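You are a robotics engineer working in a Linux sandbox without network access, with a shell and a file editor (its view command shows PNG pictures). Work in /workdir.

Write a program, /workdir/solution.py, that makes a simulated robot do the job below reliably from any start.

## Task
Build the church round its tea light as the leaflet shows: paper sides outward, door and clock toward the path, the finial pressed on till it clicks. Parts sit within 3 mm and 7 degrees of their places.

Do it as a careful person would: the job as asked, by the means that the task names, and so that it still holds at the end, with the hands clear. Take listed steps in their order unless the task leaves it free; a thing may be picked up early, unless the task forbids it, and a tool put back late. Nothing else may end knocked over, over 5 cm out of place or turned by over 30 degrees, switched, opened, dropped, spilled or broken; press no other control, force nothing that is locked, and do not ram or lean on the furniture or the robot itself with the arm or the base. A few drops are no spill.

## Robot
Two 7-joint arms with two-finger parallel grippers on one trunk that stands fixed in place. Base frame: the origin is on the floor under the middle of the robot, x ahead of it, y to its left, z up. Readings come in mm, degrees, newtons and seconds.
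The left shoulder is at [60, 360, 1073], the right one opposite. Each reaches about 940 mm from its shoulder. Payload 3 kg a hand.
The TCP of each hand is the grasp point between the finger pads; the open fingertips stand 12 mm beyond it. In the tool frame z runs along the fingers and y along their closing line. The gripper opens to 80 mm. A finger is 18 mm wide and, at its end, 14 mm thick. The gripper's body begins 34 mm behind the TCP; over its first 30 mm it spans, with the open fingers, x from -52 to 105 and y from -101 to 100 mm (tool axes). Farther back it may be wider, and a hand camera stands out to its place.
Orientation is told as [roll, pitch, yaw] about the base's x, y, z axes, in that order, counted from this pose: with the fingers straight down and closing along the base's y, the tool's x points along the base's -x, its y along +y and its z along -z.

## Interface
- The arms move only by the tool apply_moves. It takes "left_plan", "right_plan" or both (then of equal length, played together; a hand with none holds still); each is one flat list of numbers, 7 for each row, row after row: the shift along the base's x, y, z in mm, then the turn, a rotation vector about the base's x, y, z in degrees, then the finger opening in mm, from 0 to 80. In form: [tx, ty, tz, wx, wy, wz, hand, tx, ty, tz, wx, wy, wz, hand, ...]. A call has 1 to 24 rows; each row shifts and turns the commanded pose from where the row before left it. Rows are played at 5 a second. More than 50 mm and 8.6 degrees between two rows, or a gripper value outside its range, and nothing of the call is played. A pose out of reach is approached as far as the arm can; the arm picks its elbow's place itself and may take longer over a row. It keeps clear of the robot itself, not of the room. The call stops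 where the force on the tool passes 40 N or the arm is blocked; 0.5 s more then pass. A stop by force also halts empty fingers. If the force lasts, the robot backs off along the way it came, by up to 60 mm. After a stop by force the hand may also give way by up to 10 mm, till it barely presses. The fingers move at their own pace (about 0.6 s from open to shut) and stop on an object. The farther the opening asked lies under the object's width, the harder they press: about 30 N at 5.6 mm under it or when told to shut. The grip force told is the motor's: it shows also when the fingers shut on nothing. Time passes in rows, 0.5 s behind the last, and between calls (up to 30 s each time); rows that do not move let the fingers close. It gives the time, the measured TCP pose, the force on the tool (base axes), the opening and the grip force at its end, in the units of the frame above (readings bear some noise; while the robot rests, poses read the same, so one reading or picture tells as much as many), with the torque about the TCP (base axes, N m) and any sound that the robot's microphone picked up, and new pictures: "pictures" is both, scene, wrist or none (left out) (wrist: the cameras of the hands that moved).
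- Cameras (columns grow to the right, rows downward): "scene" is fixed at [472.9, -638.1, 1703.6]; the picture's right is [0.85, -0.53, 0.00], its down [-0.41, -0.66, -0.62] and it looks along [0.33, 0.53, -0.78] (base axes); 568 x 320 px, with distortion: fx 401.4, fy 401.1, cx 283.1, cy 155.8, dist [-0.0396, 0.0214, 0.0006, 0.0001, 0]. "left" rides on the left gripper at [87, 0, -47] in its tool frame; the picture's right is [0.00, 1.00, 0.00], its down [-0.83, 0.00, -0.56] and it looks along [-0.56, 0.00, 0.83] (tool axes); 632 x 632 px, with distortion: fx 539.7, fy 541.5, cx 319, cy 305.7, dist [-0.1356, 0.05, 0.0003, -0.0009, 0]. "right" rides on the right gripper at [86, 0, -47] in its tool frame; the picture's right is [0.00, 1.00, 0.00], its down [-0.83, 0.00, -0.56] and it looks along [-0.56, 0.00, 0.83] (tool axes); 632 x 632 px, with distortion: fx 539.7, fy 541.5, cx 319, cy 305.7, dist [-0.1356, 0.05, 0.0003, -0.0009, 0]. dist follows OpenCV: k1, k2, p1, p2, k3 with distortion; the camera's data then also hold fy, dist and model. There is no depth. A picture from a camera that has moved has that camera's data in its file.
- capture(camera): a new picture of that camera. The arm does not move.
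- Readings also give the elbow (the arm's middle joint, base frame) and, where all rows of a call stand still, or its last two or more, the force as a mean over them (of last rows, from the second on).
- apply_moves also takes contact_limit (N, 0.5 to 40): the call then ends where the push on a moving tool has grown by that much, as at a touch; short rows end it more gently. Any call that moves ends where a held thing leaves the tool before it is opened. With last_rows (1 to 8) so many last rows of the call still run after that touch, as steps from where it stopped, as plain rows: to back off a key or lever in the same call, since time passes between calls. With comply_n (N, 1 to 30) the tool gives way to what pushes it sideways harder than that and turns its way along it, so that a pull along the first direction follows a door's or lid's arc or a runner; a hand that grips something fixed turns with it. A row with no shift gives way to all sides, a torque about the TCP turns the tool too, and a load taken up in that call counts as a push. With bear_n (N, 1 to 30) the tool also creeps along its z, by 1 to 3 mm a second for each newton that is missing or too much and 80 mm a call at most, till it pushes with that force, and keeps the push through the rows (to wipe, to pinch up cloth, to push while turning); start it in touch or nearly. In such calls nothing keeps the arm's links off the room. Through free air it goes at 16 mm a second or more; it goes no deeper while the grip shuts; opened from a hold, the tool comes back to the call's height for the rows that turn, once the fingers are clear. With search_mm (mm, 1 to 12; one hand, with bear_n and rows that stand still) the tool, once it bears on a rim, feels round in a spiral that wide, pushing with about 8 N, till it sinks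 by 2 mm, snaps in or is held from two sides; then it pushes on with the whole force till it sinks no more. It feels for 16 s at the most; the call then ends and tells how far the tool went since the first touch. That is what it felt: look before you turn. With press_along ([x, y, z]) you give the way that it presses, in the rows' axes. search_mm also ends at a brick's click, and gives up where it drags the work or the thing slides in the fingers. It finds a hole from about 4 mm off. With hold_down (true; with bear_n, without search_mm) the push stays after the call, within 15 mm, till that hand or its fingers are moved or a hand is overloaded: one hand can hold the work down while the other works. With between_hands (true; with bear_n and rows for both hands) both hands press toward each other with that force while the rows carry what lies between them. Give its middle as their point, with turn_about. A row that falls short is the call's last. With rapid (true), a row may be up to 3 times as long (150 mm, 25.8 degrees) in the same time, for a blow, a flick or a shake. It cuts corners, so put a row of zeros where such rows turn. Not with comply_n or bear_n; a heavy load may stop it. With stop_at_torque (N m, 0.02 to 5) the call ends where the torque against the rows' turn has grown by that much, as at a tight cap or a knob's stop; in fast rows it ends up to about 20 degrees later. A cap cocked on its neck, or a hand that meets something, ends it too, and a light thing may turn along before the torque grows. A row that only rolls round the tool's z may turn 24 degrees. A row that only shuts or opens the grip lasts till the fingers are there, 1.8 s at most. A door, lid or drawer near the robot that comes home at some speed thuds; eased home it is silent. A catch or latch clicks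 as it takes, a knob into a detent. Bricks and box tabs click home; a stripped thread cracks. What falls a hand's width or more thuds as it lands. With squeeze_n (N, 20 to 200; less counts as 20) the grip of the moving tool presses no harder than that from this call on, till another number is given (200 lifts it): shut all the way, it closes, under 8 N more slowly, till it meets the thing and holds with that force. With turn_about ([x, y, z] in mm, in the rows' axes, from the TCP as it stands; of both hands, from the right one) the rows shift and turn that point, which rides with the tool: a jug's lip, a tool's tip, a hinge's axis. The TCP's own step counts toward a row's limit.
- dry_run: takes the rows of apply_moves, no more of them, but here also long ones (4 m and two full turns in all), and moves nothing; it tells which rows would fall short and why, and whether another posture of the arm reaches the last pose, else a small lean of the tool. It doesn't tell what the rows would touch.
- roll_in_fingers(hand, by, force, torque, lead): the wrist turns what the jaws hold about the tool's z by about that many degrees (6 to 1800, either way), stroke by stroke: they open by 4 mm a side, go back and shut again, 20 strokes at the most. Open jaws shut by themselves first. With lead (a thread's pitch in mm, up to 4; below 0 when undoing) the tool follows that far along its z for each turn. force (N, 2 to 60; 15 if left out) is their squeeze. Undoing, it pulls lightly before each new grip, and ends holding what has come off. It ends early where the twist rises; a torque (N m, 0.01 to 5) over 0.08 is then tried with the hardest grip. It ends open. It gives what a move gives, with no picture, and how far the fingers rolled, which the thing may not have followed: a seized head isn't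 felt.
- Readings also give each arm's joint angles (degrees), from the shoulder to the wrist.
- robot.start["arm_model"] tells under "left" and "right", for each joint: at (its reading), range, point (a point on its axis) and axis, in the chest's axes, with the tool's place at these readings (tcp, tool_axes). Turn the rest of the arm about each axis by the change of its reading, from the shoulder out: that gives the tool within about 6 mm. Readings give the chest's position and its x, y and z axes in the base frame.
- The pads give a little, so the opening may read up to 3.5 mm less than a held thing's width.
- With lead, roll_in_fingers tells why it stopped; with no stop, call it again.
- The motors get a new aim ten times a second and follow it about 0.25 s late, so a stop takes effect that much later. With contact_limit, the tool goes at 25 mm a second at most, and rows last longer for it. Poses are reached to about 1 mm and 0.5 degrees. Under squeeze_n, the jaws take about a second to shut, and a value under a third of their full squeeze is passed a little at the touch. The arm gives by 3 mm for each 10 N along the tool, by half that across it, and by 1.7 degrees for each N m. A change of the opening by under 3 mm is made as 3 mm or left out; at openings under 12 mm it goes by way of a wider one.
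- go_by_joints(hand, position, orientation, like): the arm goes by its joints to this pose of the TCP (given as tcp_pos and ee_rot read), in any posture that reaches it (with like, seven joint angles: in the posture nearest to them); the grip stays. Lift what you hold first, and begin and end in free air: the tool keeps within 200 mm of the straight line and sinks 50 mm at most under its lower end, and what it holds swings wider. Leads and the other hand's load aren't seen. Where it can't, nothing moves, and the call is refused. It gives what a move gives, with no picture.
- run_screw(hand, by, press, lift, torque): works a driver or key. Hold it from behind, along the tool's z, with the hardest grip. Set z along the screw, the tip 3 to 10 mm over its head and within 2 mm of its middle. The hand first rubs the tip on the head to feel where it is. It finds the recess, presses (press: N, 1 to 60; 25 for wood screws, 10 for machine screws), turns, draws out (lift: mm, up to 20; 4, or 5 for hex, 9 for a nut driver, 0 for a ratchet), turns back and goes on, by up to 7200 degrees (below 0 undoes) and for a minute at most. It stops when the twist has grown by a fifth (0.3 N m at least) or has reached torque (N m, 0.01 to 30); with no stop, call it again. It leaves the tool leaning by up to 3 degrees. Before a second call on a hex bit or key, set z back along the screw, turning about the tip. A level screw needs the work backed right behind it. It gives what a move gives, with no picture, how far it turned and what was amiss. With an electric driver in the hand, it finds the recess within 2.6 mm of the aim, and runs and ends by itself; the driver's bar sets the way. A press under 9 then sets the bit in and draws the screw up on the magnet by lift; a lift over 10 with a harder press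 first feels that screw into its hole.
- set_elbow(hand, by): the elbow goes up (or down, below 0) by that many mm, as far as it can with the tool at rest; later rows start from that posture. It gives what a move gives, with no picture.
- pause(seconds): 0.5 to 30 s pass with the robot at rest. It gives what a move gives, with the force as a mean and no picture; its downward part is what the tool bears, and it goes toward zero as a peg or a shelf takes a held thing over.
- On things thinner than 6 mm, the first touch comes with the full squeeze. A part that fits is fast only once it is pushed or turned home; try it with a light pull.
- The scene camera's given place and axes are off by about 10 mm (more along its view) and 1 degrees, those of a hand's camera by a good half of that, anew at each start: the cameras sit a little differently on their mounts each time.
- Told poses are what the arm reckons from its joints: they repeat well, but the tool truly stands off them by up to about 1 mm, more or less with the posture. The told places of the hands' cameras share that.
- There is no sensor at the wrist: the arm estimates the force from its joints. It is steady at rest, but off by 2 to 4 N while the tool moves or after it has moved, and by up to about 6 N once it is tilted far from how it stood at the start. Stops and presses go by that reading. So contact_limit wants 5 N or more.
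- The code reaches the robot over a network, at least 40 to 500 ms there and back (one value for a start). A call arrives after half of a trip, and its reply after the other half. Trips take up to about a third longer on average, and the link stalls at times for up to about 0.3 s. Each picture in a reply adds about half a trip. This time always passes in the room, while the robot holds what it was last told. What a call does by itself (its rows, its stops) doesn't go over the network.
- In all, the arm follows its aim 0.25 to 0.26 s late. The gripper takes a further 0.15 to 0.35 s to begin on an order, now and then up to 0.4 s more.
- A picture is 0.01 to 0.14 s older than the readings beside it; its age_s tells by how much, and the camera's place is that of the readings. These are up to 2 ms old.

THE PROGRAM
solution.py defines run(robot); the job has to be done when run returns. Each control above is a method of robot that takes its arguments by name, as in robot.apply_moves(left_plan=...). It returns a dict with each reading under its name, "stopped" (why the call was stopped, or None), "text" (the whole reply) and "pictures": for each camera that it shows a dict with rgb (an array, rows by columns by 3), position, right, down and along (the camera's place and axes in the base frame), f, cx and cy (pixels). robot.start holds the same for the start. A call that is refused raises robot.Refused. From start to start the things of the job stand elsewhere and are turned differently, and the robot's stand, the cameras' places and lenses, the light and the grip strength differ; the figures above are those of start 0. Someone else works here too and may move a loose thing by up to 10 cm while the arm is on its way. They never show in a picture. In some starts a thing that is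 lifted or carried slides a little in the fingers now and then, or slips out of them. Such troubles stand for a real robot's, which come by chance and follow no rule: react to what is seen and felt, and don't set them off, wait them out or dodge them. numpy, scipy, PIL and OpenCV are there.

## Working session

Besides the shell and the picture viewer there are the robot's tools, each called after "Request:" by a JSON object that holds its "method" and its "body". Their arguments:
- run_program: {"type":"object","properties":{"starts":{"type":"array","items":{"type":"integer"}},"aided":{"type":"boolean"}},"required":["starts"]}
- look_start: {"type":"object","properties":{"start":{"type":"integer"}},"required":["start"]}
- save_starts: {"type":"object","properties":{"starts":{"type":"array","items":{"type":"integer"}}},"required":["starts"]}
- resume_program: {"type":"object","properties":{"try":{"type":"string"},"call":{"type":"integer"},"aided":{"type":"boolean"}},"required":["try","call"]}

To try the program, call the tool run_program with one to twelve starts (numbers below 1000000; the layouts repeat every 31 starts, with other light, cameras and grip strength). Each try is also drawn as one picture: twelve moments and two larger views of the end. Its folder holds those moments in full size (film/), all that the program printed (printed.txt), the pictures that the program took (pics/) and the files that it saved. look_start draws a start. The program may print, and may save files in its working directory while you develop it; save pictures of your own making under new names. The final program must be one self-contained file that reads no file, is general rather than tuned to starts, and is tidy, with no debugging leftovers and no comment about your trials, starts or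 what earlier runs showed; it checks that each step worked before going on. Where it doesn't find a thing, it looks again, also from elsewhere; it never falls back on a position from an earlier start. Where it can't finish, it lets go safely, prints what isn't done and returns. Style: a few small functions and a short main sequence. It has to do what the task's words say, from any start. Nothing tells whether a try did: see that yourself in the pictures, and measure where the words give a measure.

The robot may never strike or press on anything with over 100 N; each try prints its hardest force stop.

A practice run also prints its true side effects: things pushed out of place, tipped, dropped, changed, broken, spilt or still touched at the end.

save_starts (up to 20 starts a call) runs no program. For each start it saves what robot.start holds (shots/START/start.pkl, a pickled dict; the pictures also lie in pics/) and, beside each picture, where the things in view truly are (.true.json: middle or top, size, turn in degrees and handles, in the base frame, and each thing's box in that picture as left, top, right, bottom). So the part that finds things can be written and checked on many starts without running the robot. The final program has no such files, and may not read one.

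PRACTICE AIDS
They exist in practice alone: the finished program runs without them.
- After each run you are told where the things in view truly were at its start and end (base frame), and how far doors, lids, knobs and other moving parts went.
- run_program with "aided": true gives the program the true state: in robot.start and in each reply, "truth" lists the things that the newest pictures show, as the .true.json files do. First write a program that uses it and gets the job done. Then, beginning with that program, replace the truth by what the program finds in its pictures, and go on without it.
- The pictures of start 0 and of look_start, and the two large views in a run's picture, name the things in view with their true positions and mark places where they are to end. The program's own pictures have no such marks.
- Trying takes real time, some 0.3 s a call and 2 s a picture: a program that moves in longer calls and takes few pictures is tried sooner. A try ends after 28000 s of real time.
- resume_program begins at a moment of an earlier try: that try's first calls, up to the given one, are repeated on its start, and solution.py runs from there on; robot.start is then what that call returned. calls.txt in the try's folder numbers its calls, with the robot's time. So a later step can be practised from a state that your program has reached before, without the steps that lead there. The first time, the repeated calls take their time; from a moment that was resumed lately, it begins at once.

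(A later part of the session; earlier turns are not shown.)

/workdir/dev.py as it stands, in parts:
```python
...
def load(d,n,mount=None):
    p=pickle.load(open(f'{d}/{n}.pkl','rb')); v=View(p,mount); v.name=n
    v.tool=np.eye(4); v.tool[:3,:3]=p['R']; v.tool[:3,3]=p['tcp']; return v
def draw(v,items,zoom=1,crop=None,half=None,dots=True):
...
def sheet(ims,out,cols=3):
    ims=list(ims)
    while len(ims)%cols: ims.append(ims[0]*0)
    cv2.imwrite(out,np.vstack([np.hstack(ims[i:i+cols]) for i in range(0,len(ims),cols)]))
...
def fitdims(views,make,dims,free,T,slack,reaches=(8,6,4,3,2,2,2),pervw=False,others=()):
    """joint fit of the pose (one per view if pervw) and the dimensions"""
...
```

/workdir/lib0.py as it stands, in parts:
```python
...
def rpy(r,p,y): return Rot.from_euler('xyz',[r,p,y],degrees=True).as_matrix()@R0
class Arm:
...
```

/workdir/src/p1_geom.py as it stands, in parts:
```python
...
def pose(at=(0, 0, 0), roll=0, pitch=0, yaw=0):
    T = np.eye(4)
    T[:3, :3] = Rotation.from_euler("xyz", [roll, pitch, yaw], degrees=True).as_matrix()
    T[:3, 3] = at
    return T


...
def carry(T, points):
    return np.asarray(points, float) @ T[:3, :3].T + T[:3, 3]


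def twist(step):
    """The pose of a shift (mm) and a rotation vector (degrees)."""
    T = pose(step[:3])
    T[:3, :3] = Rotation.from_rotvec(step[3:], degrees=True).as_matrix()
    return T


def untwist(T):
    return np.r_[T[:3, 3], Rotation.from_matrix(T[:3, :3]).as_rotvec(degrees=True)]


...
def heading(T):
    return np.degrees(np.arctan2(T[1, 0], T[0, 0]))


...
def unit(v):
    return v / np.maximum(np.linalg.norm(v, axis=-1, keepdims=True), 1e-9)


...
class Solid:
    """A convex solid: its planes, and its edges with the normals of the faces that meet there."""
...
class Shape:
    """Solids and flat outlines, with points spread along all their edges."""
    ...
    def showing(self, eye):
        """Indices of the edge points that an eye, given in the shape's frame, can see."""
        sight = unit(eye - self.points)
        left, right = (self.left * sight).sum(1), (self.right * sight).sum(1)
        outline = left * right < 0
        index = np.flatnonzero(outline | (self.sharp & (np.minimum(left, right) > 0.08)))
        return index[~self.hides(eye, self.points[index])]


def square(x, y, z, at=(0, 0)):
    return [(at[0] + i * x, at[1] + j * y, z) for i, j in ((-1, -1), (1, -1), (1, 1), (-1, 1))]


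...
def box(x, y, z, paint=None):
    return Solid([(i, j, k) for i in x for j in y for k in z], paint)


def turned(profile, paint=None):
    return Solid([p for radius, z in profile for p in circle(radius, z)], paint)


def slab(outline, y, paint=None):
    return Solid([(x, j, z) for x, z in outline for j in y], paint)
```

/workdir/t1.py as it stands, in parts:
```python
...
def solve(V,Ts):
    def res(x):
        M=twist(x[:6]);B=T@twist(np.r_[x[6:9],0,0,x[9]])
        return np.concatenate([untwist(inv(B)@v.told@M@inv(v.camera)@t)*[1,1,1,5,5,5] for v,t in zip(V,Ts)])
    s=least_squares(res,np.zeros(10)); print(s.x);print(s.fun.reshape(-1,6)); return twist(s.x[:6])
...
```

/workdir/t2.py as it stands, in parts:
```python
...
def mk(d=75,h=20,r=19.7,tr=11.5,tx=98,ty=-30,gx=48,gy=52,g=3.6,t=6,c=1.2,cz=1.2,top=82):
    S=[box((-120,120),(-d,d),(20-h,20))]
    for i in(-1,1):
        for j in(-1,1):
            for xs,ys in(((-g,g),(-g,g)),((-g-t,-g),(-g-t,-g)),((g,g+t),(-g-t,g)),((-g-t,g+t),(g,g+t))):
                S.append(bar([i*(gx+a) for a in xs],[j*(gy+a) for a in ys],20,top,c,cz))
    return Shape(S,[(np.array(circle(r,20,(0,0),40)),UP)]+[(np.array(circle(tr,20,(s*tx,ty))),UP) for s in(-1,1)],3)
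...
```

View /workdir/my/a.png

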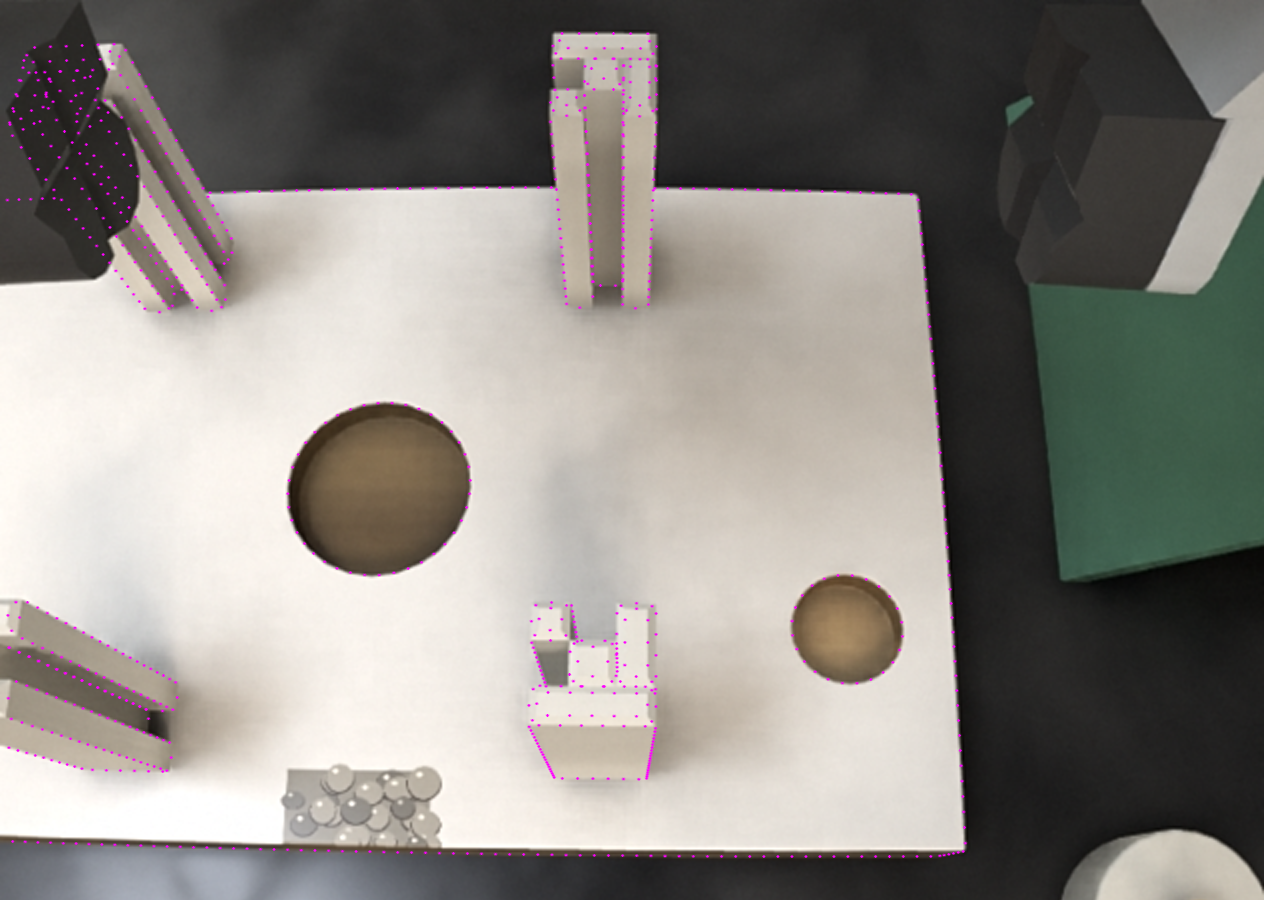

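```bash
cd /workdir; python3 - <<'E'
s=open('src/p1_geom.py').read()
s=s.replace("""        outline = left * right < 0
        index = np.flatnonzero(outline | (self.sharp & (np.minimum(left, right) > 0.08)))
""","""        grazed = ((left > 0.01) & (left < 0.1)) | ((right > 0.01) & (right < 0.1))
        index = np.flatnonzero(np.where(self.sharp, ~grazed & (np.maximum(left, right) > 0.1), left * right < 0))
""")
open('src/p1_geom.py','w').write(s)
E
cat > t4.py <<'E'
from dev import *
D='runs/005_start0'
M=pickle.load(open('my/MR.pkl','rb'))
L=lambda s:[load(D,n,M) for n in s.split()]
def peg(p,z,ph,c,cz,at=(0,0)): return Solid(square(p,p,z,at)+square(p,p,z+ph-cz,at)+square(p-c,p-c,z+ph,at))
def roof(w=60,l=66,hr=65,ze=3,a=3,tv=6,s=17,sy=-30,st=83,p=6.5,ph=8,c=1.5,cz=1.5):
    return Shape([slab([(0,hr),(i*w,ze),(i*(w-a),0),(0,hr-tv)],(-l,l)) for i in(-1,1)]+[slab([(0,hr-1),(i*s,hr-1-s*(hr-ze)/w),(i*s,st),(0,st)],(sy-s,sy+s)) for i in(-1,1)]+[peg(p,st,ph,c,cz,(0,sy))],step=2)
def block(s=17,h=30,p=6.5,ph=8,c=1.5,cz=1.5): return Shape([box((-s,s),(-s,s),(0,h)),peg(p,h,ph,c,cz)],step=1)
def spire(s=17,h=12,t=4,ht=54,r=2.5,top=63,c=1,cz=1): return Shape([Solid(square(s,s,0)+square(s,s,h)+square(t,t,ht)),turned([(r,ht),(r,top-cz),(r-c,top)])],step=1)
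def tea(r=19,h=17,fr=4,fh=24,top=36): return Shape([turned([(r,0),(r,h)]),turned([(2.5,h),(fr,fh),(.5,top)])],step=1)
def finial(r=6.5,h=11,r1=7,R=9.5,z1=15,z2=20,r2=3,top=30): return Shape([turned([(r,0),(r,h)]),turned([(r1,h),(R,z1),(R,z2),(r2,top)])],step=1)
import inspect
def go(mk,views,T,slack,first=(12,10,8,6,5,4),free=None):
    dims={k:p.default for k,p in inspect.signature(mk).parameters.items()}
    T,s=fit(views,mk(),T,slack,first)
    dims,T=fitdims(views,mk,dims,free or list(dims),T,slack,(10,8,8,6,6,5,4,4,3))
    dims,Ts=fitdims(views,mk,dims,free or list(dims),T,[.3,.3,.05,.02,.02,.1],(3,3,2,2),pervw=True)
    print(mk.__name__,T[:3,3],heading(T))
    return mk(**dims),Ts
if __name__=='__main__':
    ims=[];S=[3,3,.01,.01,.01,2]
    V=L('roof_0 roof_1 roof_2 base_top tea_0');sh,Ts=go(roof,V,pose((705,-244,910),yaw=-90),S)
    ims+=[draw(v,[(sh,t)],1.5,t[:3,3]+[0,0,45],250) for v,t in list(zip(V,Ts))[1:3]]
    V=L('clock_0 clock_1 clock_2 roof_2 belfry_0');sh,Ts=go(block,V,pose((767,-363,910),yaw=34),S)
    ims+=[draw(V[1],[(sh,Ts[1])],2.8,Ts[1][:3,3]+[0,0,20],250)]
    V=L('belfry_0 roof_0 roof_1');sh,Ts=go(lambda s=17,h=40,p=6.5,ph=8,c=1.5,cz=1.5:block(s,h,p,ph,c,cz),V,pose((632,-359,910),yaw=50),S)
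    ims+=[draw(V[0],[(sh,Ts[0])],2.6,Ts[0][:3,3]+[0,0,22],250)]
    V=L('spire_0 clock_0 clock_1 roof_1');sh,Ts=go(spire,V,pose((896,-335,910),yaw=-126),S)
    ims+=[draw(V[2],[(sh,Ts[2])],2.8,Ts[2][:3,3]+[0,0,30],250)]
    V=L('tea_0 base_top post_b');sh,Ts=go(tea,V,pose((562,-196,910)),S)
    ims+=[draw(V[0],[(sh,Ts[0])],3.5,Ts[0][:3,3]+[0,0,15],250)]
    V=L('clock_0 clock_1 clock_2 spire_0 roof_2');sh,Ts=go(finial,V,pose((818,-332,919),yaw=-25)@pose(pitch=86)@pose((0,0,-15)),[3,3,3,5,5,.01],(20,15,10,8,6))
    print(Ts[0]);ims+=[draw(V[i],[(sh,Ts[i])],5,carry(Ts[i],[0,0,15]),250) for i in(1,2)]
    sheet(ims,'my/a.png')
E
python3 t4.py
```

```text
w=59.48(0.46) l=66.00(0.02) hr=59.89(0.09) ze=0.70(0.46) a=-0.39(0.46) tv=-0.00(0.17) s=16.96(0.02) sy=-28.11(0.09) st=83.30(0.04) p=5.94(0.05) ph=7.75(0.10) c=0.42(0.09) cz=2.20(0.65) | rms 0.35 share 0.74
w=59.82(0.02) l=66.00(0.02) hr=59.73(0.06) ze=0.06(0.07) a=0.06(0.09) tv=0.03(0.05) s=17.05(0.02) sy=-27.47(0.10) st=83.10(0.07) p=5.97(0.05) ph=7.63(0.11) c=0.28(0.10) cz=1.10(0.62) | rms 0.19 share 0.79
roof [ 705.22 -243.37  910.01] -89.95611846386736
s=16.83(0.01) h=29.82(0.02) p=6.01(0.01) ph=8.38(0.04) c=1.45(0.03) cz=1.62(0.05) | rms 0.32 share 0.88
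s=16.87(0.01) h=29.60(0.03) p=6.04(0.01) ph=8.38(0.04) c=1.47(0.02) cz=1.62(0.05) | rms 0.17 share 0.95
block [ 767.23 -362.82  910.05] 34.11666477402695
s=16.91(0.01) h=39.78(0.03) p=5.83(0.03) ph=6.99(0.04) c=-0.25(0.03) cz=0.44(0.91) | rms 0.28 share 0.91
s=16.97(0.01) h=39.41(0.04) p=5.85(0.03) ph=7.02(0.04) c=-0.24(0.04) cz=0.44(0.91) | rms 0.18 share 0.94
<lambda> [ 633.1  -359.08  910.03] 49.772072625507
s=16.80(0.02) h=16.74(0.09) t=5.04(0.02) ht=55.02(0.03) r=2.52(0.02) top=63.09(0.04) c=1.48(0.05) cz=1.61(0.06) | rms 0.29 share 0.95
s=16.82(0.02) h=16.64(0.10) t=5.05(0.02) ht=54.93(0.04) r=2.52(0.02) top=62.95(0.05) c=1.41(0.04) cz=1.51(0.06) | rms 0.12 share 0.96
spire [ 896.88 -334.39  910.04] -125.3146196676941
r=19.01(0.01) h=18.56(0.04) fr=4.55(0.03) fh=24.96(0.10) top=37.93(0.09) | rms 0.29 share 0.9
r=19.13(0.02) h=17.72(0.08) fr=4.56(0.03) fh=24.13(0.13) top=37.19(0.11) | rms 0.18 share 0.92
tea [ 562.51 -195.99  910.03] 2.7698438222863007
r=7.03(0.02) h=10.94(0.04) r1=7.08(0.05) R=9.53(0.02) z1=14.22(0.05) z2=21.64(0.05) r2=2.07(0.09) top=29.94(0.08) | rms 0.37 share 0.8
r=7.04(0.02) h=10.97(0.04) r1=7.10(0.05) R=9.54(0.02) z1=14.21(0.05) z2=21.68(0.05) r2=2.26(0.10) top=29.85(0.08) | rms 0.21 share 0.84
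finial [ 805.08 -325.82  920.66] 155.9708376283596
[[  -0.06    0.42    0.91  805.14]
 [   0.03    0.91   -0.42 -325.62]
 [  -1.     -0.     -0.06  920.4 ]
 [   0.      0.      0.      1.  ]]
```

View /workdir/my/a.png

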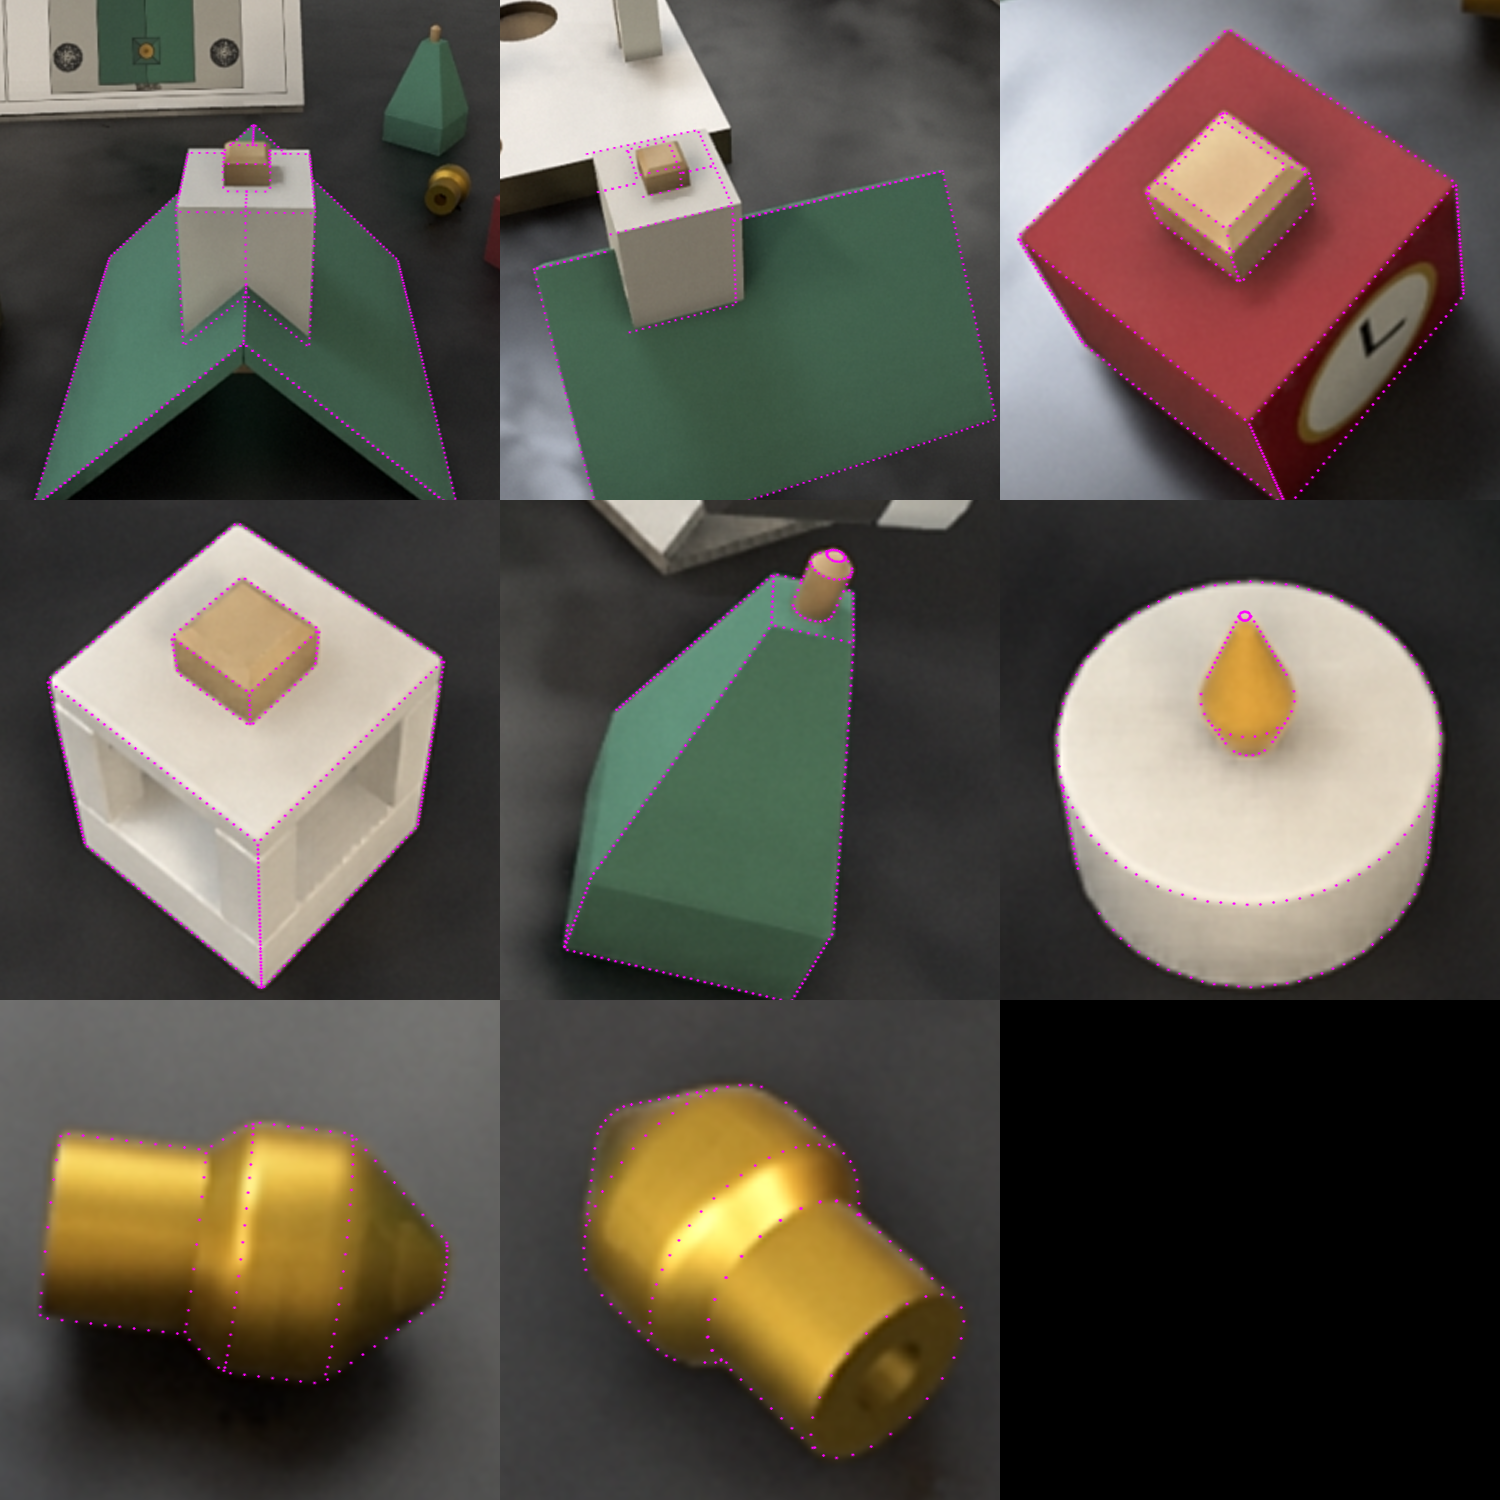

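```bash
cd /workdir; cat > t5.py <<'E'
from t4 import *
def roof(w=60,l=66,hr=60,a=6,tv=6,s=17,sy=-26,st=83,p=6,ph=8,c=1.5,cz=1.5):
    return Shape([slab([(0,hr),(i*w,0),(i*(w-a),0),(0,hr-tv)],(-l,l)) for i in(-1,1)]+[slab([(0,hr-.01),(i*s,hr-s*hr/w),(i*s,st),(0,st)],(sy-s,sy+s)) for i in(-1,1)]+[peg(p,st,ph,c,cz,(0,sy))],step=2)
ims=[];S=[3,3,.01,.01,.01,2]
V=L('roof_0 roof_1 roof_2 base_top tea_0');sh,Ts=go(roof,V,pose((705,-244,910),yaw=-90),S,free='w l hr a tv s sy st'.split())
ims+=[draw(v,[(sh,t)],1.7,t[:3,3]+[0,0,35],300) for v,t in list(zip(V,Ts))[1:2]]
ims+=[draw(V[4],[(sh,Ts[4])],2.2,carry(Ts[4],[0,-66,35]),300)]
# left camera
def holder(w=58,d=82.5,h=18,sw=50,sd=4,ww=48,wh=66,gw=44,ge=66,gh=118,p=42,z=6):
    S=[box((-w,w),(-d,d),(0,h))]
    S+=[box((-ww,ww),(y*p-3,y*p+3),(z,z+wh)) for y in(-1.5,-.5)]
    S+=[slab([(-gw,z),(gw,z),(gw,z+ge),(0,z+gh),(-gw,z+ge)],(y*p-3,y*p+3)) for y in(.5,1.5)]
    return Shape(S,[(np.array(square(sw,sd,h,(0,y*p))),np.array([0,0,1.])) for y in(-1.5,-.5,.5,1.5)],2)
V=[load(D,n) for n in 'hold_top hold_0 hold_1 hold_2'.split()]
T=pose((655,206,910),yaw=-115)
Ts=[fit([v],holder(),T,[6,6,6,.5,.5,.5],(25,20,15,12,8,5,3,2))[0] for v in V]
dims={k:p.default for k,p in inspect.signature(holder).parameters.items()}
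dims,Ts=fitdims(V,holder,dims,'w sw sd wh ge gh p h ww gw'.split(),Ts,[3,3,3,1,1,1],(12,10,8,6,5,4,3,2,2),pervw=True)
def res(x):
    M=twist(x[:6]);B=T@twist(np.r_[x[6:8],0,0,0,x[9]])
    return np.concatenate([untwist(inv(B)@v.told@M@inv(v.camera)@t)*[1,1,1,5,5,5] for v,t in zip(V,Ts)])
s=least_squares(res,np.zeros(10)); print(s.x);print(s.fun.reshape(-1,6));ML=twist(s.x[:6]);pickle.dump(ML,open('my/ML.pkl','wb'))
ims+=[draw(V[i],[(holder(**dims),Ts[i])],1.5,Ts[i][:3,3]+[0,0,50],300) for i in(1,3)]
v=load(D,'tree_0',ML)
def tree(r=11,h=14,R=18,z=22,top=95): return Shape([turned([(r,0),(r,h)]),turned([(R,z),(1,top)])])
ims+=[draw(v,[(tree(),pose((682,354,910))),(tree(),pose((753,300,910)))],2.7,c,300) for c in([682,354,957],[753,300,957])]
sheet(ims,'my/a.png')
E
python3 t5.py
```

```text
w=59.82(0.01) l=65.98(0.02) hr=59.92(0.03) a=6.14(0.07) tv=6.34(0.07) s=17.06(0.01) sy=-24.51(0.03) st=83.15(0.02) | rms 0.36 share 0.87
w=59.81(0.01) l=65.97(0.02) hr=59.86(0.05) a=6.34(0.07) tv=6.40(0.07) s=17.06(0.01) sy=-24.78(0.03) st=83.06(0.03) | rms 0.17 share 0.92
roof [ 705.36 -243.34  910.03] -89.93834792510279
w=58.34(0.04) sw=49.78(0.13) sd=3.65(0.04) wh=66.82(0.21) ge=65.93(0.19) gh=115.68(0.22) p=41.81(0.02) h=14.03(0.20) ww=49.46(0.06) gw=44.38(0.05) | rms 0.29 share 0.49
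[-2.41  2.73 -3.52  0.44  0.57 -2.1  -1.76 -1.07  0.    1.55]
[[ -0.34   5.82  -1.1   13.93  -1.25  -0.85]
 [  0.34  -0.57  -2.88  -2.21  -1.81  -1.12]
 [ -1.41  -2.91   0.21 -18.92   7.68  -0.91]
 [  1.41  -2.34   0.82 -10.45   9.96   2.88]]
```

View /workdir/my/a.png

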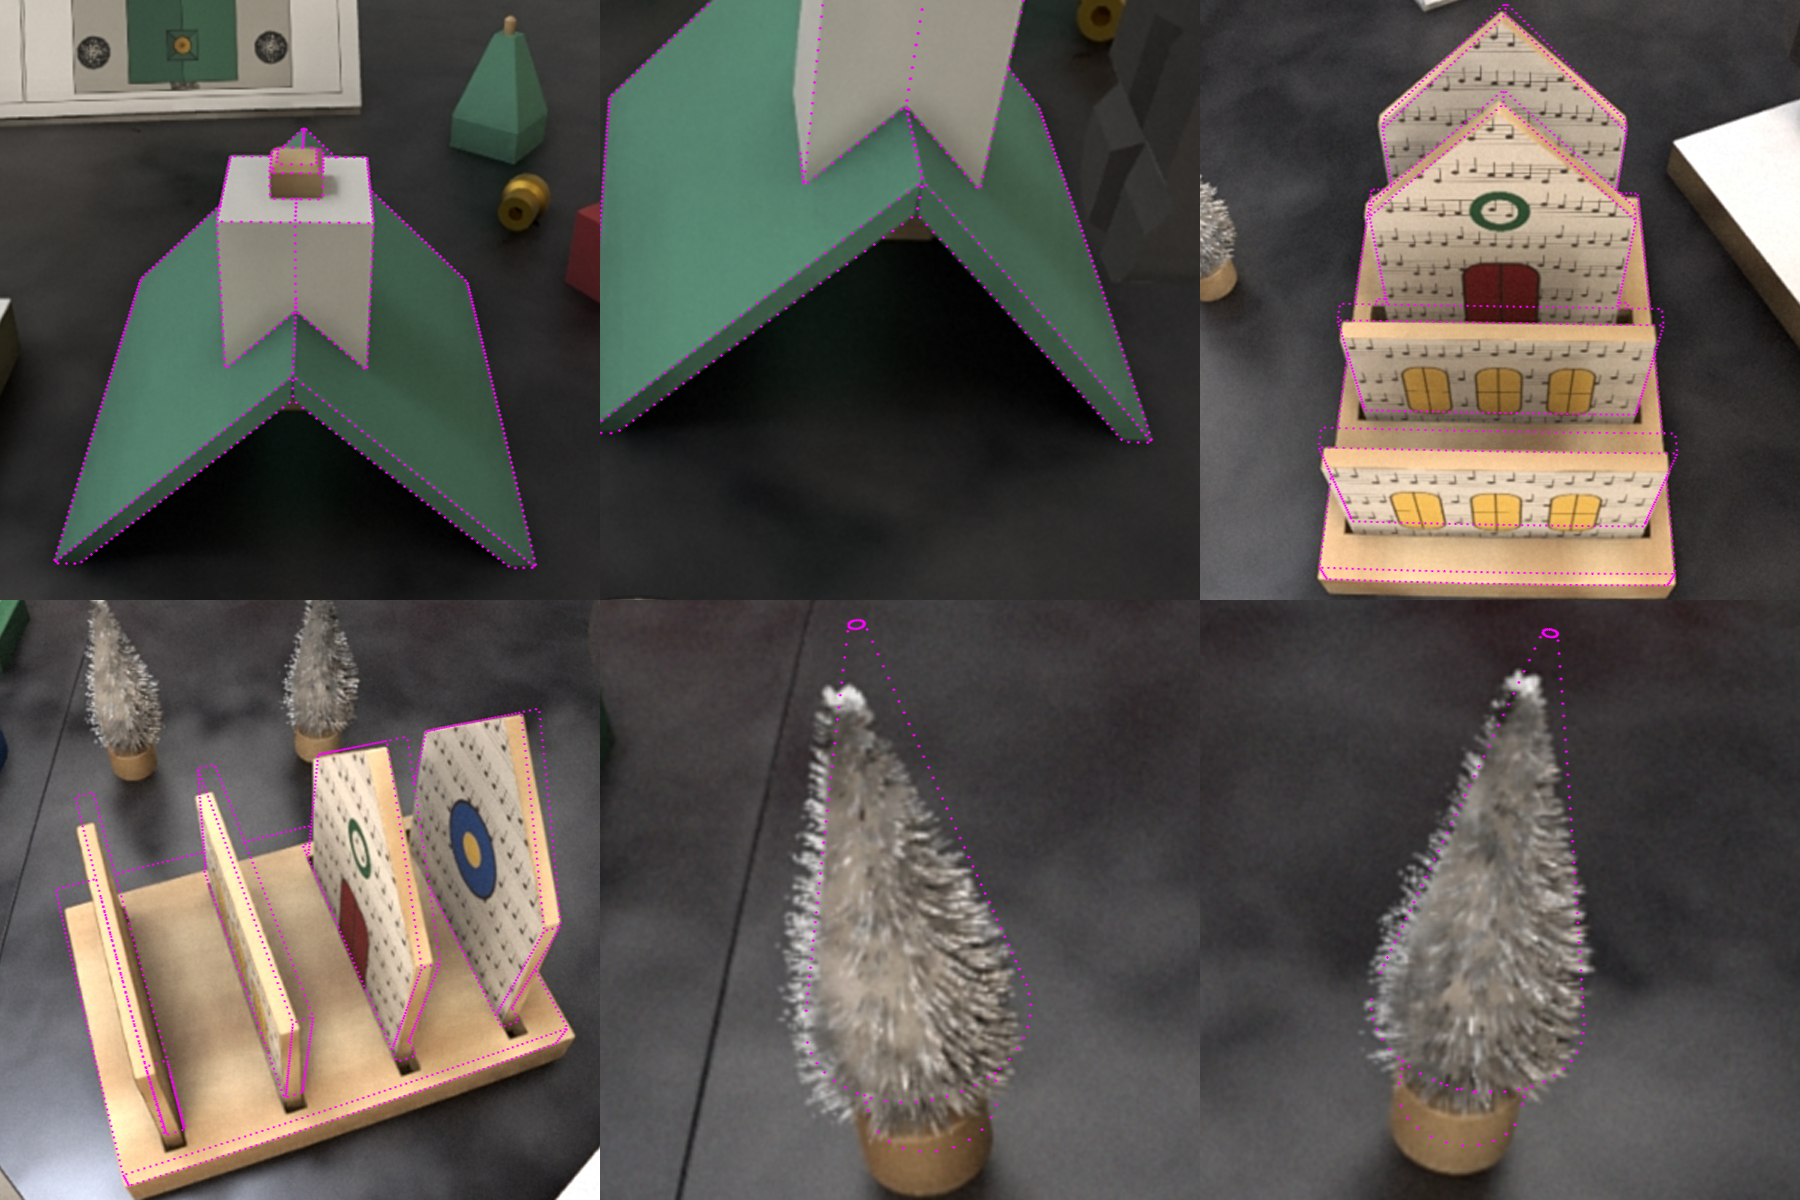

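```bash
cd /workdir; cat > kin0.py <<'E'
from dev import *
class Chain:
    def __init__(s,model,chest):
        s.at=np.array(model['at']);s.lim=np.array(model['range']);s.pt=np.array(model['point']);s.ax=unit(np.array(model['axis']))
        s.home=pose(model['tcp']);s.home[:3,:3]=Rotation.from_matrix(np.array(model['tool_axes']).T).as_matrix();s.chest=chest
    def fk(s,q):
        Rs=Rotation.from_rotvec(s.ax*(q-s.at)[:,None],degrees=True).as_matrix()
        R=s.chest[:3,:3];t=s.chest[:3,3];P=[];A=[]
        for r,p,a in zip(Rs,s.pt,s.ax):
            P.append(R@p+t);A.append(R@a);t=t+R@(p-r@p);R=R@r
        T=np.eye(4);T[:3,:3]=R;T[:3,3]=t;T=T@s.home
        A=np.array(A);return T,np.vstack([np.cross(A,T[:3,3]-np.array(P)).T*np.pi/180,A.T*3]),np.array(P)
    def ik(s,T,q,m=3,n=60):
        for _ in range(n):
            C,J,P=s.fk(q);e=np.r_[T[:3,3]-C[:3,3],3*Rotation.from_matrix(T[:3,:3]@C[:3,:3].T).as_rotvec(degrees=True)]
            if np.linalg.norm(e)<.3: return q
            W=np.ones(7)
            for _ in range(2):
                d=W*(J.T@np.linalg.solve((J*W)@J.T+.2*np.eye(6),e))
                W=np.where(((q>=s.lim[:,1]-m)&(d>0))|((q<=s.lim[:,0]+m)&(d<0)),1e-4,W)
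            q=np.clip(q+d*min(1,15/abs(d).max()),s.lim[:,0]+m,s.lim[:,1]-m)
DOWN=pose(pitch=180)
if __name__=='__main__':
    d=pickle.load(open('shots/0/start.pkl','rb'))
    c=Chain(d['arm_model']['left'],pose(d['chest position']))
    T,J,P=c.fk(np.array([17.5, 6.0, -8.2, 112.7, -12.8, 52.6, 56.4]));print(T[:3,3],P[3],'vs 666.7,285.1,1079')
    rng=np.random.default_rng(0)
    for p in([704,-32,1040],[704,-32,1120],[775,-32,1120],[775,-103,1120],[772,215,1030],[690,240,1030]):
      for tilt in(-25,0,25):
        o=[]
        for yaw in range(60,171,10):
            T=pose(p,0,tilt,yaw)@DOWN
            S=[q for q in(c.ik(T,rng.uniform(c.lim[:,0],c.lim[:,1])*[.4,.4,.4,1,.5,1,1]) for _ in range(10)) if q is not None and q[1]>-60]
            o.append(f'{yaw}:'+(f'{min(abs(q[2]) for q in S):.0f}' if S else '-'))
        print(p,tilt,' '.join(o))
E
time python3 kin0.py
```

```text
[ 667.13  285.1  1078.86] [ 172.58  336.93 1378.88] vs 666.7,285.1,1079
[704, -32, 1040] -25 60:19 70:4 80:- 90:- 100:- 110:- 120:- 130:- 140:- 150:- 160:- 170:-
[704, -32, 1040] 0 60:3 70:1 80:16 90:18 100:53 110:43 120:9 130:- 140:19 150:23 160:9 170:16
[704, -32, 1040] 25 60:3 70:2 80:5 90:112 100:3 110:29 120:37 130:38 140:4 150:0 160:16 170:4
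[704, -32, 1120] -25 60:7 70:- 80:- 90:- 100:- 110:- 120:- 130:- 140:- 150:- 160:- 170:-
[704, -32, 1120] 0 60:43 70:25 80:9 90:24 100:- 110:60 120:12 130:30 140:1 150:4 160:48 170:24
[704, -32, 1120] 25 60:0 70:14 80:4 90:25 100:10 110:51 120:39 130:0 140:5 150:1 160:5 170:12
[775, -32, 1120] -25 60:- 70:- 80:- 90:- 100:- 110:- 120:- 130:- 140:- 150:- 160:- 170:-
[775, -32, 1120] 0 60:- 70:- 80:- 90:- 100:- 110:- 120:- 130:- 140:- 150:- 160:- 170:-
[775, -32, 1120] 25 60:- 70:- 80:- 90:- 100:24 110:82 120:41 130:4 140:3 150:19 160:8 170:11
[775, -103, 1120] -25 60:- 70:- 80:- 90:- 100:- 110:- 120:- 130:- 140:- 150:- 160:- 170:-
[775, -103, 1120] 0 60:- 70:- 80:- 90:- 100:- 110:- 120:- 130:- 140:- 150:- 160:- 170:-
[775, -103, 1120] 25 60:- 70:- 80:- 90:- 100:- 110:- 120:- 130:6 140:12 150:16 160:3 170:0
[772, 215, 1030] -25 60:1 70:1 80:2 90:1 100:14 110:42 120:- 130:- 140:- 150:- 160:- 170:-
[772, 215, 1030] 0 60:1 70:1 80:24 90:3 100:8 110:18 120:48 130:39 140:8 150:22 160:19 170:4
[772, 215, 1030] 25 60:18 70:5 80:1 90:10 100:15 110:6 120:0 130:23 140:40 150:9 160:8 170:3
[690, 240, 1030] -25 60:3 70:1 80:16 90:3 100:31 110:50 120:53 130:24 140:5 150:18 160:2 170:10
[690, 240, 1030] 0 60:4 70:4 80:4 90:13 100:15 110:20 120:52 130:48 140:14 150:6 160:0 170:13
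[690, 240, 1030] 25 60:0 70:15 80:1 90:12 100:6 110:14 120:0 130:12 140:60 150:32 160:1 170:0
real	0m23.128s
user	0m21.949s
sys	0m0.195s
```

```bash
cd /workdir; cat lib0.py > solution.py; cat >> solution.py <<'E'
def run(robot):
    st={'last':robot.start}
    L=Arm(robot,'left',st);R=Arm(robot,'right',st)
    def show(t):
        r=st['last'];print(t,L.pos,r['left_ee_rot'],r['left_joint angles'],r['t'],[l for l in r['text'].split('\n') if 'reach' in l or 'short' in l])
    def pic(n):
        r=robot.capture(camera='left');st['last']=r if 'left_tcp_pos' in r else st['last'];p=dict(r['pictures']['left']);p['tcp']=L.pos;p['R']=L.R;pickle.dump(p,open(n+'.pkl','wb'));return r
    R.go([400,-450,1280])
    for i,(yaw,tilt) in enumerate([(0,0),(-90,0),(-170,0),(-20,-25)]):
        Rm=rpy(0,tilt,yaw)
        if i==3: L.go(None,rpy(0,0,-90))
        L.go(np.array([652,-32,950])-Rm@(np.array([87,0,-47.])+np.array([-.56,0,.83])*280),Rm); r=pic(f'cal{i}')
    print(list(r.keys()))
    L.go([704,-32,1100],rpy(0,0,0),0);pic('closed')
    for yaw in (70,90,100,110,120):
        L.go([704,-32,1100],rpy(0,0,yaw));show(yaw)
    L.go([704,-32,1100],rpy(0,0,40));show(40)
    for like in ([60,45,-40,60,30,90,60],[0,45,45,60,-30,90,60],[30,35,0,60,0,90,70]):
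        try:
            st['last']=robot.go_by_joints(hand='left',position=[704,-32,1100],orientation=[0,0,40],like=like);show(like)
            L.go([704,-32,1050]);show('down');L.go([704,-32,1100]);show('up')
        except robot.Refused as e: print('refused',e)
    for like in ([30,35,0,60,0,90,-110],[30,35,0,60,0,90,-190]):
        yaw=like[6]-30
        try:
            st['last']=robot.go_by_joints(hand='left',position=[650,100,1150],orientation=[0,0,yaw],like=like);show(like)
        except robot.Refused as e: print('refused',e)
    print(st['last']['text'])
E
```

```text
(no output)
```

Request:
{"method": "run_program", "body": {"starts": [0]}}

```text
start 0: the program ran to its end; ended at 49 s after 29 calls; force stops 0; side effects: none; picture: runs/007_start0/film.png
truly, at the start (base frame, mm): church base middle [652.0, -32.0, 951.0], turned -90.0 degrees; battery tea light middle [562.0, -196.0, 928.0], turned 26.0 degrees; window wall middle [598.0, 233.0, 949.0], turned -115.0 degrees; window wall middle [636.0, 215.0, 949.0], turned -115.0 degrees; red door gable middle [674.0, 197.0, 975.0], turned -115.0 degrees; blue window gable middle [712.0, 180.0, 975.0], turned -115.0 degrees; church roof middle [705.0, -244.0, 955.0], turned -90.0 degrees; clock block middle [767.0, -363.0, 929.0], turned 34.0 degrees; belfry middle [632.0, -359.0, 934.0], turned 50.0 degrees; spire middle [896.0, -335.0, 941.0], turned -126.0 degrees; snowy tree middle [682.0, 354.0, 957.0], turned 13.0 degrees; snowy tree middle [753.0, 300.0, 957.0], turned 166.0 degrees; finial middle [818.0, -332.0, 919.0], turned -25.0 degrees; wall holder middle [655.0, 206.0, 919.0], turned -115.0 degrees; leaflet middle [1005.0, -51.0, 1043.0], turned -84.0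 degrees
truly, at the end (base frame, mm): church base middle [652.0, -32.0, 951.0], turned -90.0 degrees; battery tea light middle [562.0, -196.0, 928.0], turned 26.0 degrees; window wall middle [598.0, 233.0, 949.0], turned -115.0 degrees; window wall middle [636.0, 215.0, 949.0], turned -115.0 degrees; red door gable middle [674.0, 197.0, 975.0], turned -115.0 degrees; blue window gable middle [712.0, 180.0, 975.0], turned -115.0 degrees; church roof middle [705.0, -244.0, 955.0], turned -90.0 degrees; clock block middle [767.0, -363.0, 929.0], turned 34.0 degrees; belfry middle [632.0, -359.0, 934.0], turned 50.0 degrees; spire middle [896.0, -335.0, 941.0], turned -126.0 degrees; snowy tree middle [682.0, 354.0, 957.0], turned 13.0 degrees; snowy tree middle [753.0, 300.0, 957.0], turned 166.0 degrees; finial middle [818.0, -332.0, 919.0], turned -25.0 degrees; wall holder middle [655.0, 206.0, 919.0], turned -115.0 degrees; house ornament middle [551.0, 354.0, 919.0], turned -40.0 degrees; glitter tin middle [620.0, 422.0, 919.0], turned -45.0 degrees
.3, 53.4, -53.0, 46.7, 40.1, 93.4, 118.6] 22.4 []
110 [ 704.6  -31.9 1100.3] [0.1, 0.2, 106.0] [59.5, 70.3, -93.2, 44.5, 78.2, 106.1, 118.8] 23.6 ['left hand out of reach, approached as far as the arm can: row 2 (row 2: joint 7 at its end (1 is at the shoulder); short by 0.0 mm and 4.0 degrees)']
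120 [ 703.3  -31.2 1100.4] [0.1, 0.2, 107.0] [59.2, 75.5, -104.5, 45.4, 89.7, 110.4, 118.9] 24.6 ['left hand out of reach, approached as far as the arm can: row 1 (row 1: joint 7 at its end (1 is at the shoulder); short by 1.0 mm and 6.0 degrees)']
40 [ 704.4  -32.4 1100.1] [-0.1, 0.0, 40.0] [58.8, 74.6, -102.7, 44.3, 88.0, 109.7, 52.5] 27.1 []
[60, 45, -40, 60, 30, 90, 60] [ 704.3  -32.  1100.1] [-0.2, 0.1, 40.0] [48.1, 47.6, -34.8, 48.7, 25.2, 89.3, 62.7] 30.6 []
down [ 703.7  -32.3 1050.1] [-0.3, 0.1, 39.9] [50.8, 46.4, -34.5, 58.8, 24.8, 81.0, 61.3] 31.6 []
up [ 704.   -32.2 1099.6] [-0.2, 0.0, 40.0] [47.8, 47.3, -33.8, 48.9, 24.3, 89.0, 62.9] 32.6 []
[0, 45, 45, 60, -30, 90, 60] [ 704.4  -31.9 1099.9] [0.1, -0.1, 40.1] [18.7, 46.2, 25.7, 48.3, -18.3, 88.7, 77.7] 35.2 []
down [ 703.7  -32.2 1051.2] [0.0, -0.1, 40.0] [16.8, 44.5, 25.4, 58.6, -17.9, 80.2, 78.6] 36.2 []
up [ 703.8  -32.1 1098.3] [0.0, 0.0, 40.0] [18.9, 45.6, 24.8, 49.3, -17.5, 87.9, 77.5] 37.2 []
[30, 35, 0, 60, 0, 90, 70] [ 704.4  -32.5 1100.3] [0.1, 0.2, 40.0] [33.2, 44.4, -3.9, 48.0, 2.9, 87.8, 70.4] 38.8 []
down [ 703.8  -31.5 1049.7] [0.1, 0.2, 40.0] [33.5, 42.3, -3.8, 59.0, 2.7, 78.9, 70.2] 39.8 []
up [ 703.8  -32.  1099.9] [0.1, 0.1, 40.0] [33.2, 43.9, -3.7, 48.9, 2.7, 87.3, 70.4] 40.8 []
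[30, 35, 0, 60, 0, 90, -110] [ 650.3   99.9 1150.4] [0.0, 0.1, -140.0] [19.1, 15.6, 5.5, 86.3, -1.5, 78.1, -115.2] 46.0 []
[30, 35, 0, 60, 0, 90, -190] [ 650.3  100.3 1149.5] [-0.2, -0.1, 140.2] [4.9, 16.6, 22.3, 86.3, -6.6, 78.4, -192.1] 48.6 []
t: 48.6
left_tcp_pos: [650.3, 100.3, 1149.5]
left_ee_rot: [-0.2, -0.1, 140.2]
left_contact_force: [1.4, 0.0, -0.2]
left_moment: [-0.06, 0.03, 0.0]
left_opening: 0.0
left_grip_force: 22.1
left_joint angles: [4.9, 16.6, 22.3, 86.3, -6.6, 78.4, -192.1]
left_elbow: [220.0, 315.1, 1353.9]
right_tcp_pos: [399.7, -450.1, 1279.9]
right_ee_rot: [0.0, 0.0, 0.0]
right_contact_force: [-0.5, -1.0, -0.2]
right_moment: [0.08, 0.07, -0.04]
right_opening: 79.9
right_grip_force: 0.0
right_joint angles: [-2.8, -35.5, -8.0, 121.2, -4.6, 94.1, -9.6]
right_elbow: [-58.1, -366.0, 1378.1]
chest position: [0.1, 0.1, 1073.2]
chest axes: [[1.0, 0.0, 0.0], [0.0, 1.0, 0.0], [0.0, 0.0, 1.0]]
```

```bash
cd /workdir; D=$(ls -d runs/*_start0 | tail -1); echo $D; head -c 1500 $D/printed.txt
```

```text
runs/007_start0
['stopped', 'text', 'taken', 'pictures']
70 [ 704.6  -32.1 1100.1] [0.1, -0.3, 69.8] [27.8, 44.5, 7.1, 48.1, -5.3, 87.9, 103.0] 19.0 []
90 [ 703.1  -31.7 1099.8] [-0.3, -0.1, 89.9] [36.9, 43.4, -10.5, 50.3, 7.0, 86.6, 118.7] 20.6 []
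100 [ 704.5  -31.7 1100.2] [0.1, 0.1, 99.9] [54.3, 53.4, -53.0, 46.7, 40.1, 93.4, 118.6] 22.4 []
110 [ 704.6  -31.9 1100.3] [0.1, 0.2, 106.0] [59.5, 70.3, -93.2, 44.5, 78.2, 106.1, 118.8] 23.6 ['left hand out of reach, approached as far as the arm can: row 2 (row 2: joint 7 at its end (1 is at the shoulder); short by 0.0 mm and 4.0 degrees)']
120 [ 703.3  -31.2 1100.4] [0.1, 0.2, 107.0] [59.2, 75.5, -104.5, 45.4, 89.7, 110.4, 118.9] 24.6 ['left hand out of reach, approached as far as the arm can: row 1 (row 1: joint 7 at its end (1 is at the shoulder); short by 1.0 mm and 6.0 degrees)']
40 [ 704.4  -32.4 1100.1] [-0.1, 0.0, 40.0] [58.8, 74.6, -102.7, 44.3, 88.0, 109.7, 52.5] 27.1 []
[60, 45, -40, 60, 30, 90, 60] [ 704.3  -32.  1100.1] [-0.2, 0.1, 40.0] [48.1, 47.6, -34.8, 48.7, 25.2, 89.3, 62.7] 30.6 []
down [ 703.7  -32.3 1050.1] [-0.3, 0.1, 39.9] [50.8, 46.4, -34.5, 58.8, 24.8, 81.0, 61.3] 31.6 []
up [ 704.   -32.2 1099.6] [-0.2, 0.0, 40.0] [47.8, 47.3, -33.8, 48.9, 24.3, 89.0, 62.9] 32.6 []
[0, 45, 45, 60, -30, 90, 60] [ 704.4  -31.9 1099.9] [0.1, -0.1, 40.1] [18.7, 46.2, 25.7, 48.3, -18.3, 88.7, 77.7] 35.2 []
down [ 703.7  -32.2 1051.2] [0.0, -0.1, 40.0] [16.8, 44.5, 25.4, 58.6, -17.9, 80.2, 78.6] 36.2 []
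up [ 703.8  -32.1 1098.3] [0.0, 0.0, 4
```

```bash
cd /workdir; cat > t6.py <<'E'
from t4 import *
exec(open('t2.py').read().split("UP=np")[1].split('M,C=')[0].join(['UP=np','']))
base=mk(g=3.35,t=5.68,top=82.25);plate=Shape(base.solids[:1])
V=[load('runs/007_start0',f'cal{i}') for i in range(4)]
T=pose((652,-32,910),yaw=-90)
Ts=[fit([v],plate,T,[9,9,9,1,1,1],(25,20,12,8,5),others=[(base,T)][:0])[0] for v in V]
R=[fit([v],base,t,[3,3,3,1,1,1],(8,8,6,5,4,3,2,2)) for v,t in zip(V,Ts)];print([r[1] for r in R])
def res(x):
    M=twist(x[:6]);B=T@twist(np.r_[x[6:9],0,0,x[9]])
    return np.concatenate([untwist(inv(B)@v.told@M@inv(v.camera)@t[0])*[1,1,1,5,5,5] for v,t in zip(V,R)])
s=least_squares(res,np.zeros(10)); print(s.x);print(s.fun.reshape(-1,6));ML=twist(s.x[:6]);pickle.dump(ML,open('my/ML.pkl','wb'))
def holder(w=58,d=82.5,h=18,sw=50,sd=4,ww=48,wh=66,gw=44,ge=74,gh=118,p=42,z=6,t=3):
    S=[box((-w,w),(-d,d),(0,h))]
    S+=[box((-ww,ww),(y*p-t,y*p+t),(z,z+wh)) for y in(-1.5,-.5)]
    S+=[slab([(-gw,z),(gw,z),(gw,z+ge),(0,z+gh),(-gw,z+ge)],(y*p-t,y*p+t)) for y in(.5,1.5)]
    return Shape(S,[(np.array(square(sw,sd,h,(0,y*p))),np.array([0,0,1.])) for y in(-1.5,-.5,.5,1.5)],2)
V=[load(D,n,ML) for n in 'hold_top hold_0 hold_1 hold_2'.split()]
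sh,Ts=go(holder,V,pose((655,206,910),yaw=-115),[3,3,.5,.01,.01,2],(6,5,4),free='w d h sw sd ww wh gw ge gh p t'.split())
ims=[draw(V[i],[(sh,Ts[i])],1.5,Ts[i][:3,3]+[0,0,50],300) for i in(1,3)]
v=load(D,'tree_0',ML)
def foot(r=11,h=16): return Shape([turned([(r,0),(r,h)])],step=1)
def tree(r=11,h=16,R=18,z=26,top=95): return Shape([turned([(r,0),(r,h)]),turned([(12,h),(R,z),(2,top)])])
ims+=[draw(v,[(tree(),pose((682,354,910))),(tree(),pose((753,300,910)))],2.7,c,300) for c in([682,354,957],)]
def leaf(w=210,l=297,a=27):
    a=np.radians(a); return Shape([Solid([(i*w,y,z) for i in(-1,1) for y,z in((0,0),(l*np.sin(a),l*np.cos(a)),(l*np.sin(a)+1,l*np.cos(a)-.5),(1,0))])],step=5)
V=L('leaf0 leaf2 leaf4'.replace('leaf','../004_start0/leaf'))+L('base_0 base_1 roof_1 roof_2 spire_0')
sh,Ts=go(leaf,V,pose((1005,-51,910),yaw=-84)@pose((0,-96,0)),[9,9,1,.01,.01,2],(30,25,20,15,10))
ims+=[draw(V[0],[(sh,Ts[0])],1,Ts[0][:3,3]+[50,0,100],300)]
def fingers(o=0,t=14,w=9,tip=12,k=-6): return Shape([box((-w,w),sorted((i*o,i*(o+t))),(k,tip)) for i in(-1,1)],step=1)
for v in (load('runs/007_start0','closed',ML),load('runs/006_start0','closed',M)):
    ims+=[draw(v,[(fingers(),v.tool)],2.5,carry(v.tool,[0,0,6]),300)]
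sheet(ims,'my/a.png')
E
python3 t6.py
```

```text
[0.35673930589184827, 0.3695652173913043, 0.3898458748866727, 0.4425612052730697]
[ 26.16 -12.41   8.69  -1.24  -5.05   4.03  -2.32   0.08 -18.45  -6.74]
[[  0.67   0.04  -1.52 -14.42 -11.46  -1.41]
 [ -0.99   0.88  -0.28   8.51  -6.78  -0.05]
 [  0.11  -0.02  -1.98  -4.75  -4.66   3.39]
 [  0.21  -0.9    3.78   2.11  -0.15  -1.93]]
w=57.70(0.04) d=81.76(0.05) h=20.33(0.18) sw=50.22(0.09) sd=4.23(0.03) ww=47.66(0.06) wh=67.05(0.18) gw=44.59(0.04) ge=75.18(0.20) gh=118.28(0.18) p=41.96(0.02) t=2.66(0.02) | rms 0.53 share 0.31
w=57.71(0.06) d=81.76(0.07) h=20.30(0.15) sw=50.20(0.11) sd=4.23(0.04) ww=47.59(0.08) wh=67.07(0.13) gw=44.61(0.05) ge=74.98(0.15) gh=118.48(0.11) p=41.95(0.03) t=2.64(0.02) | rms 0.36 share 0.31
holder [654.56 206.08 909.4 ] -115.10443977284959
w=210.07(0.04) l=300.35(0.06) a=30.12(0.03) | rms 0.22 share 0.91
w=210.06(0.05) l=300.23(0.07) a=30.05(0.03) | rms 0.13 share 0.92
leaf [909.53 -60.08 915.62] -84.32337863624653
```

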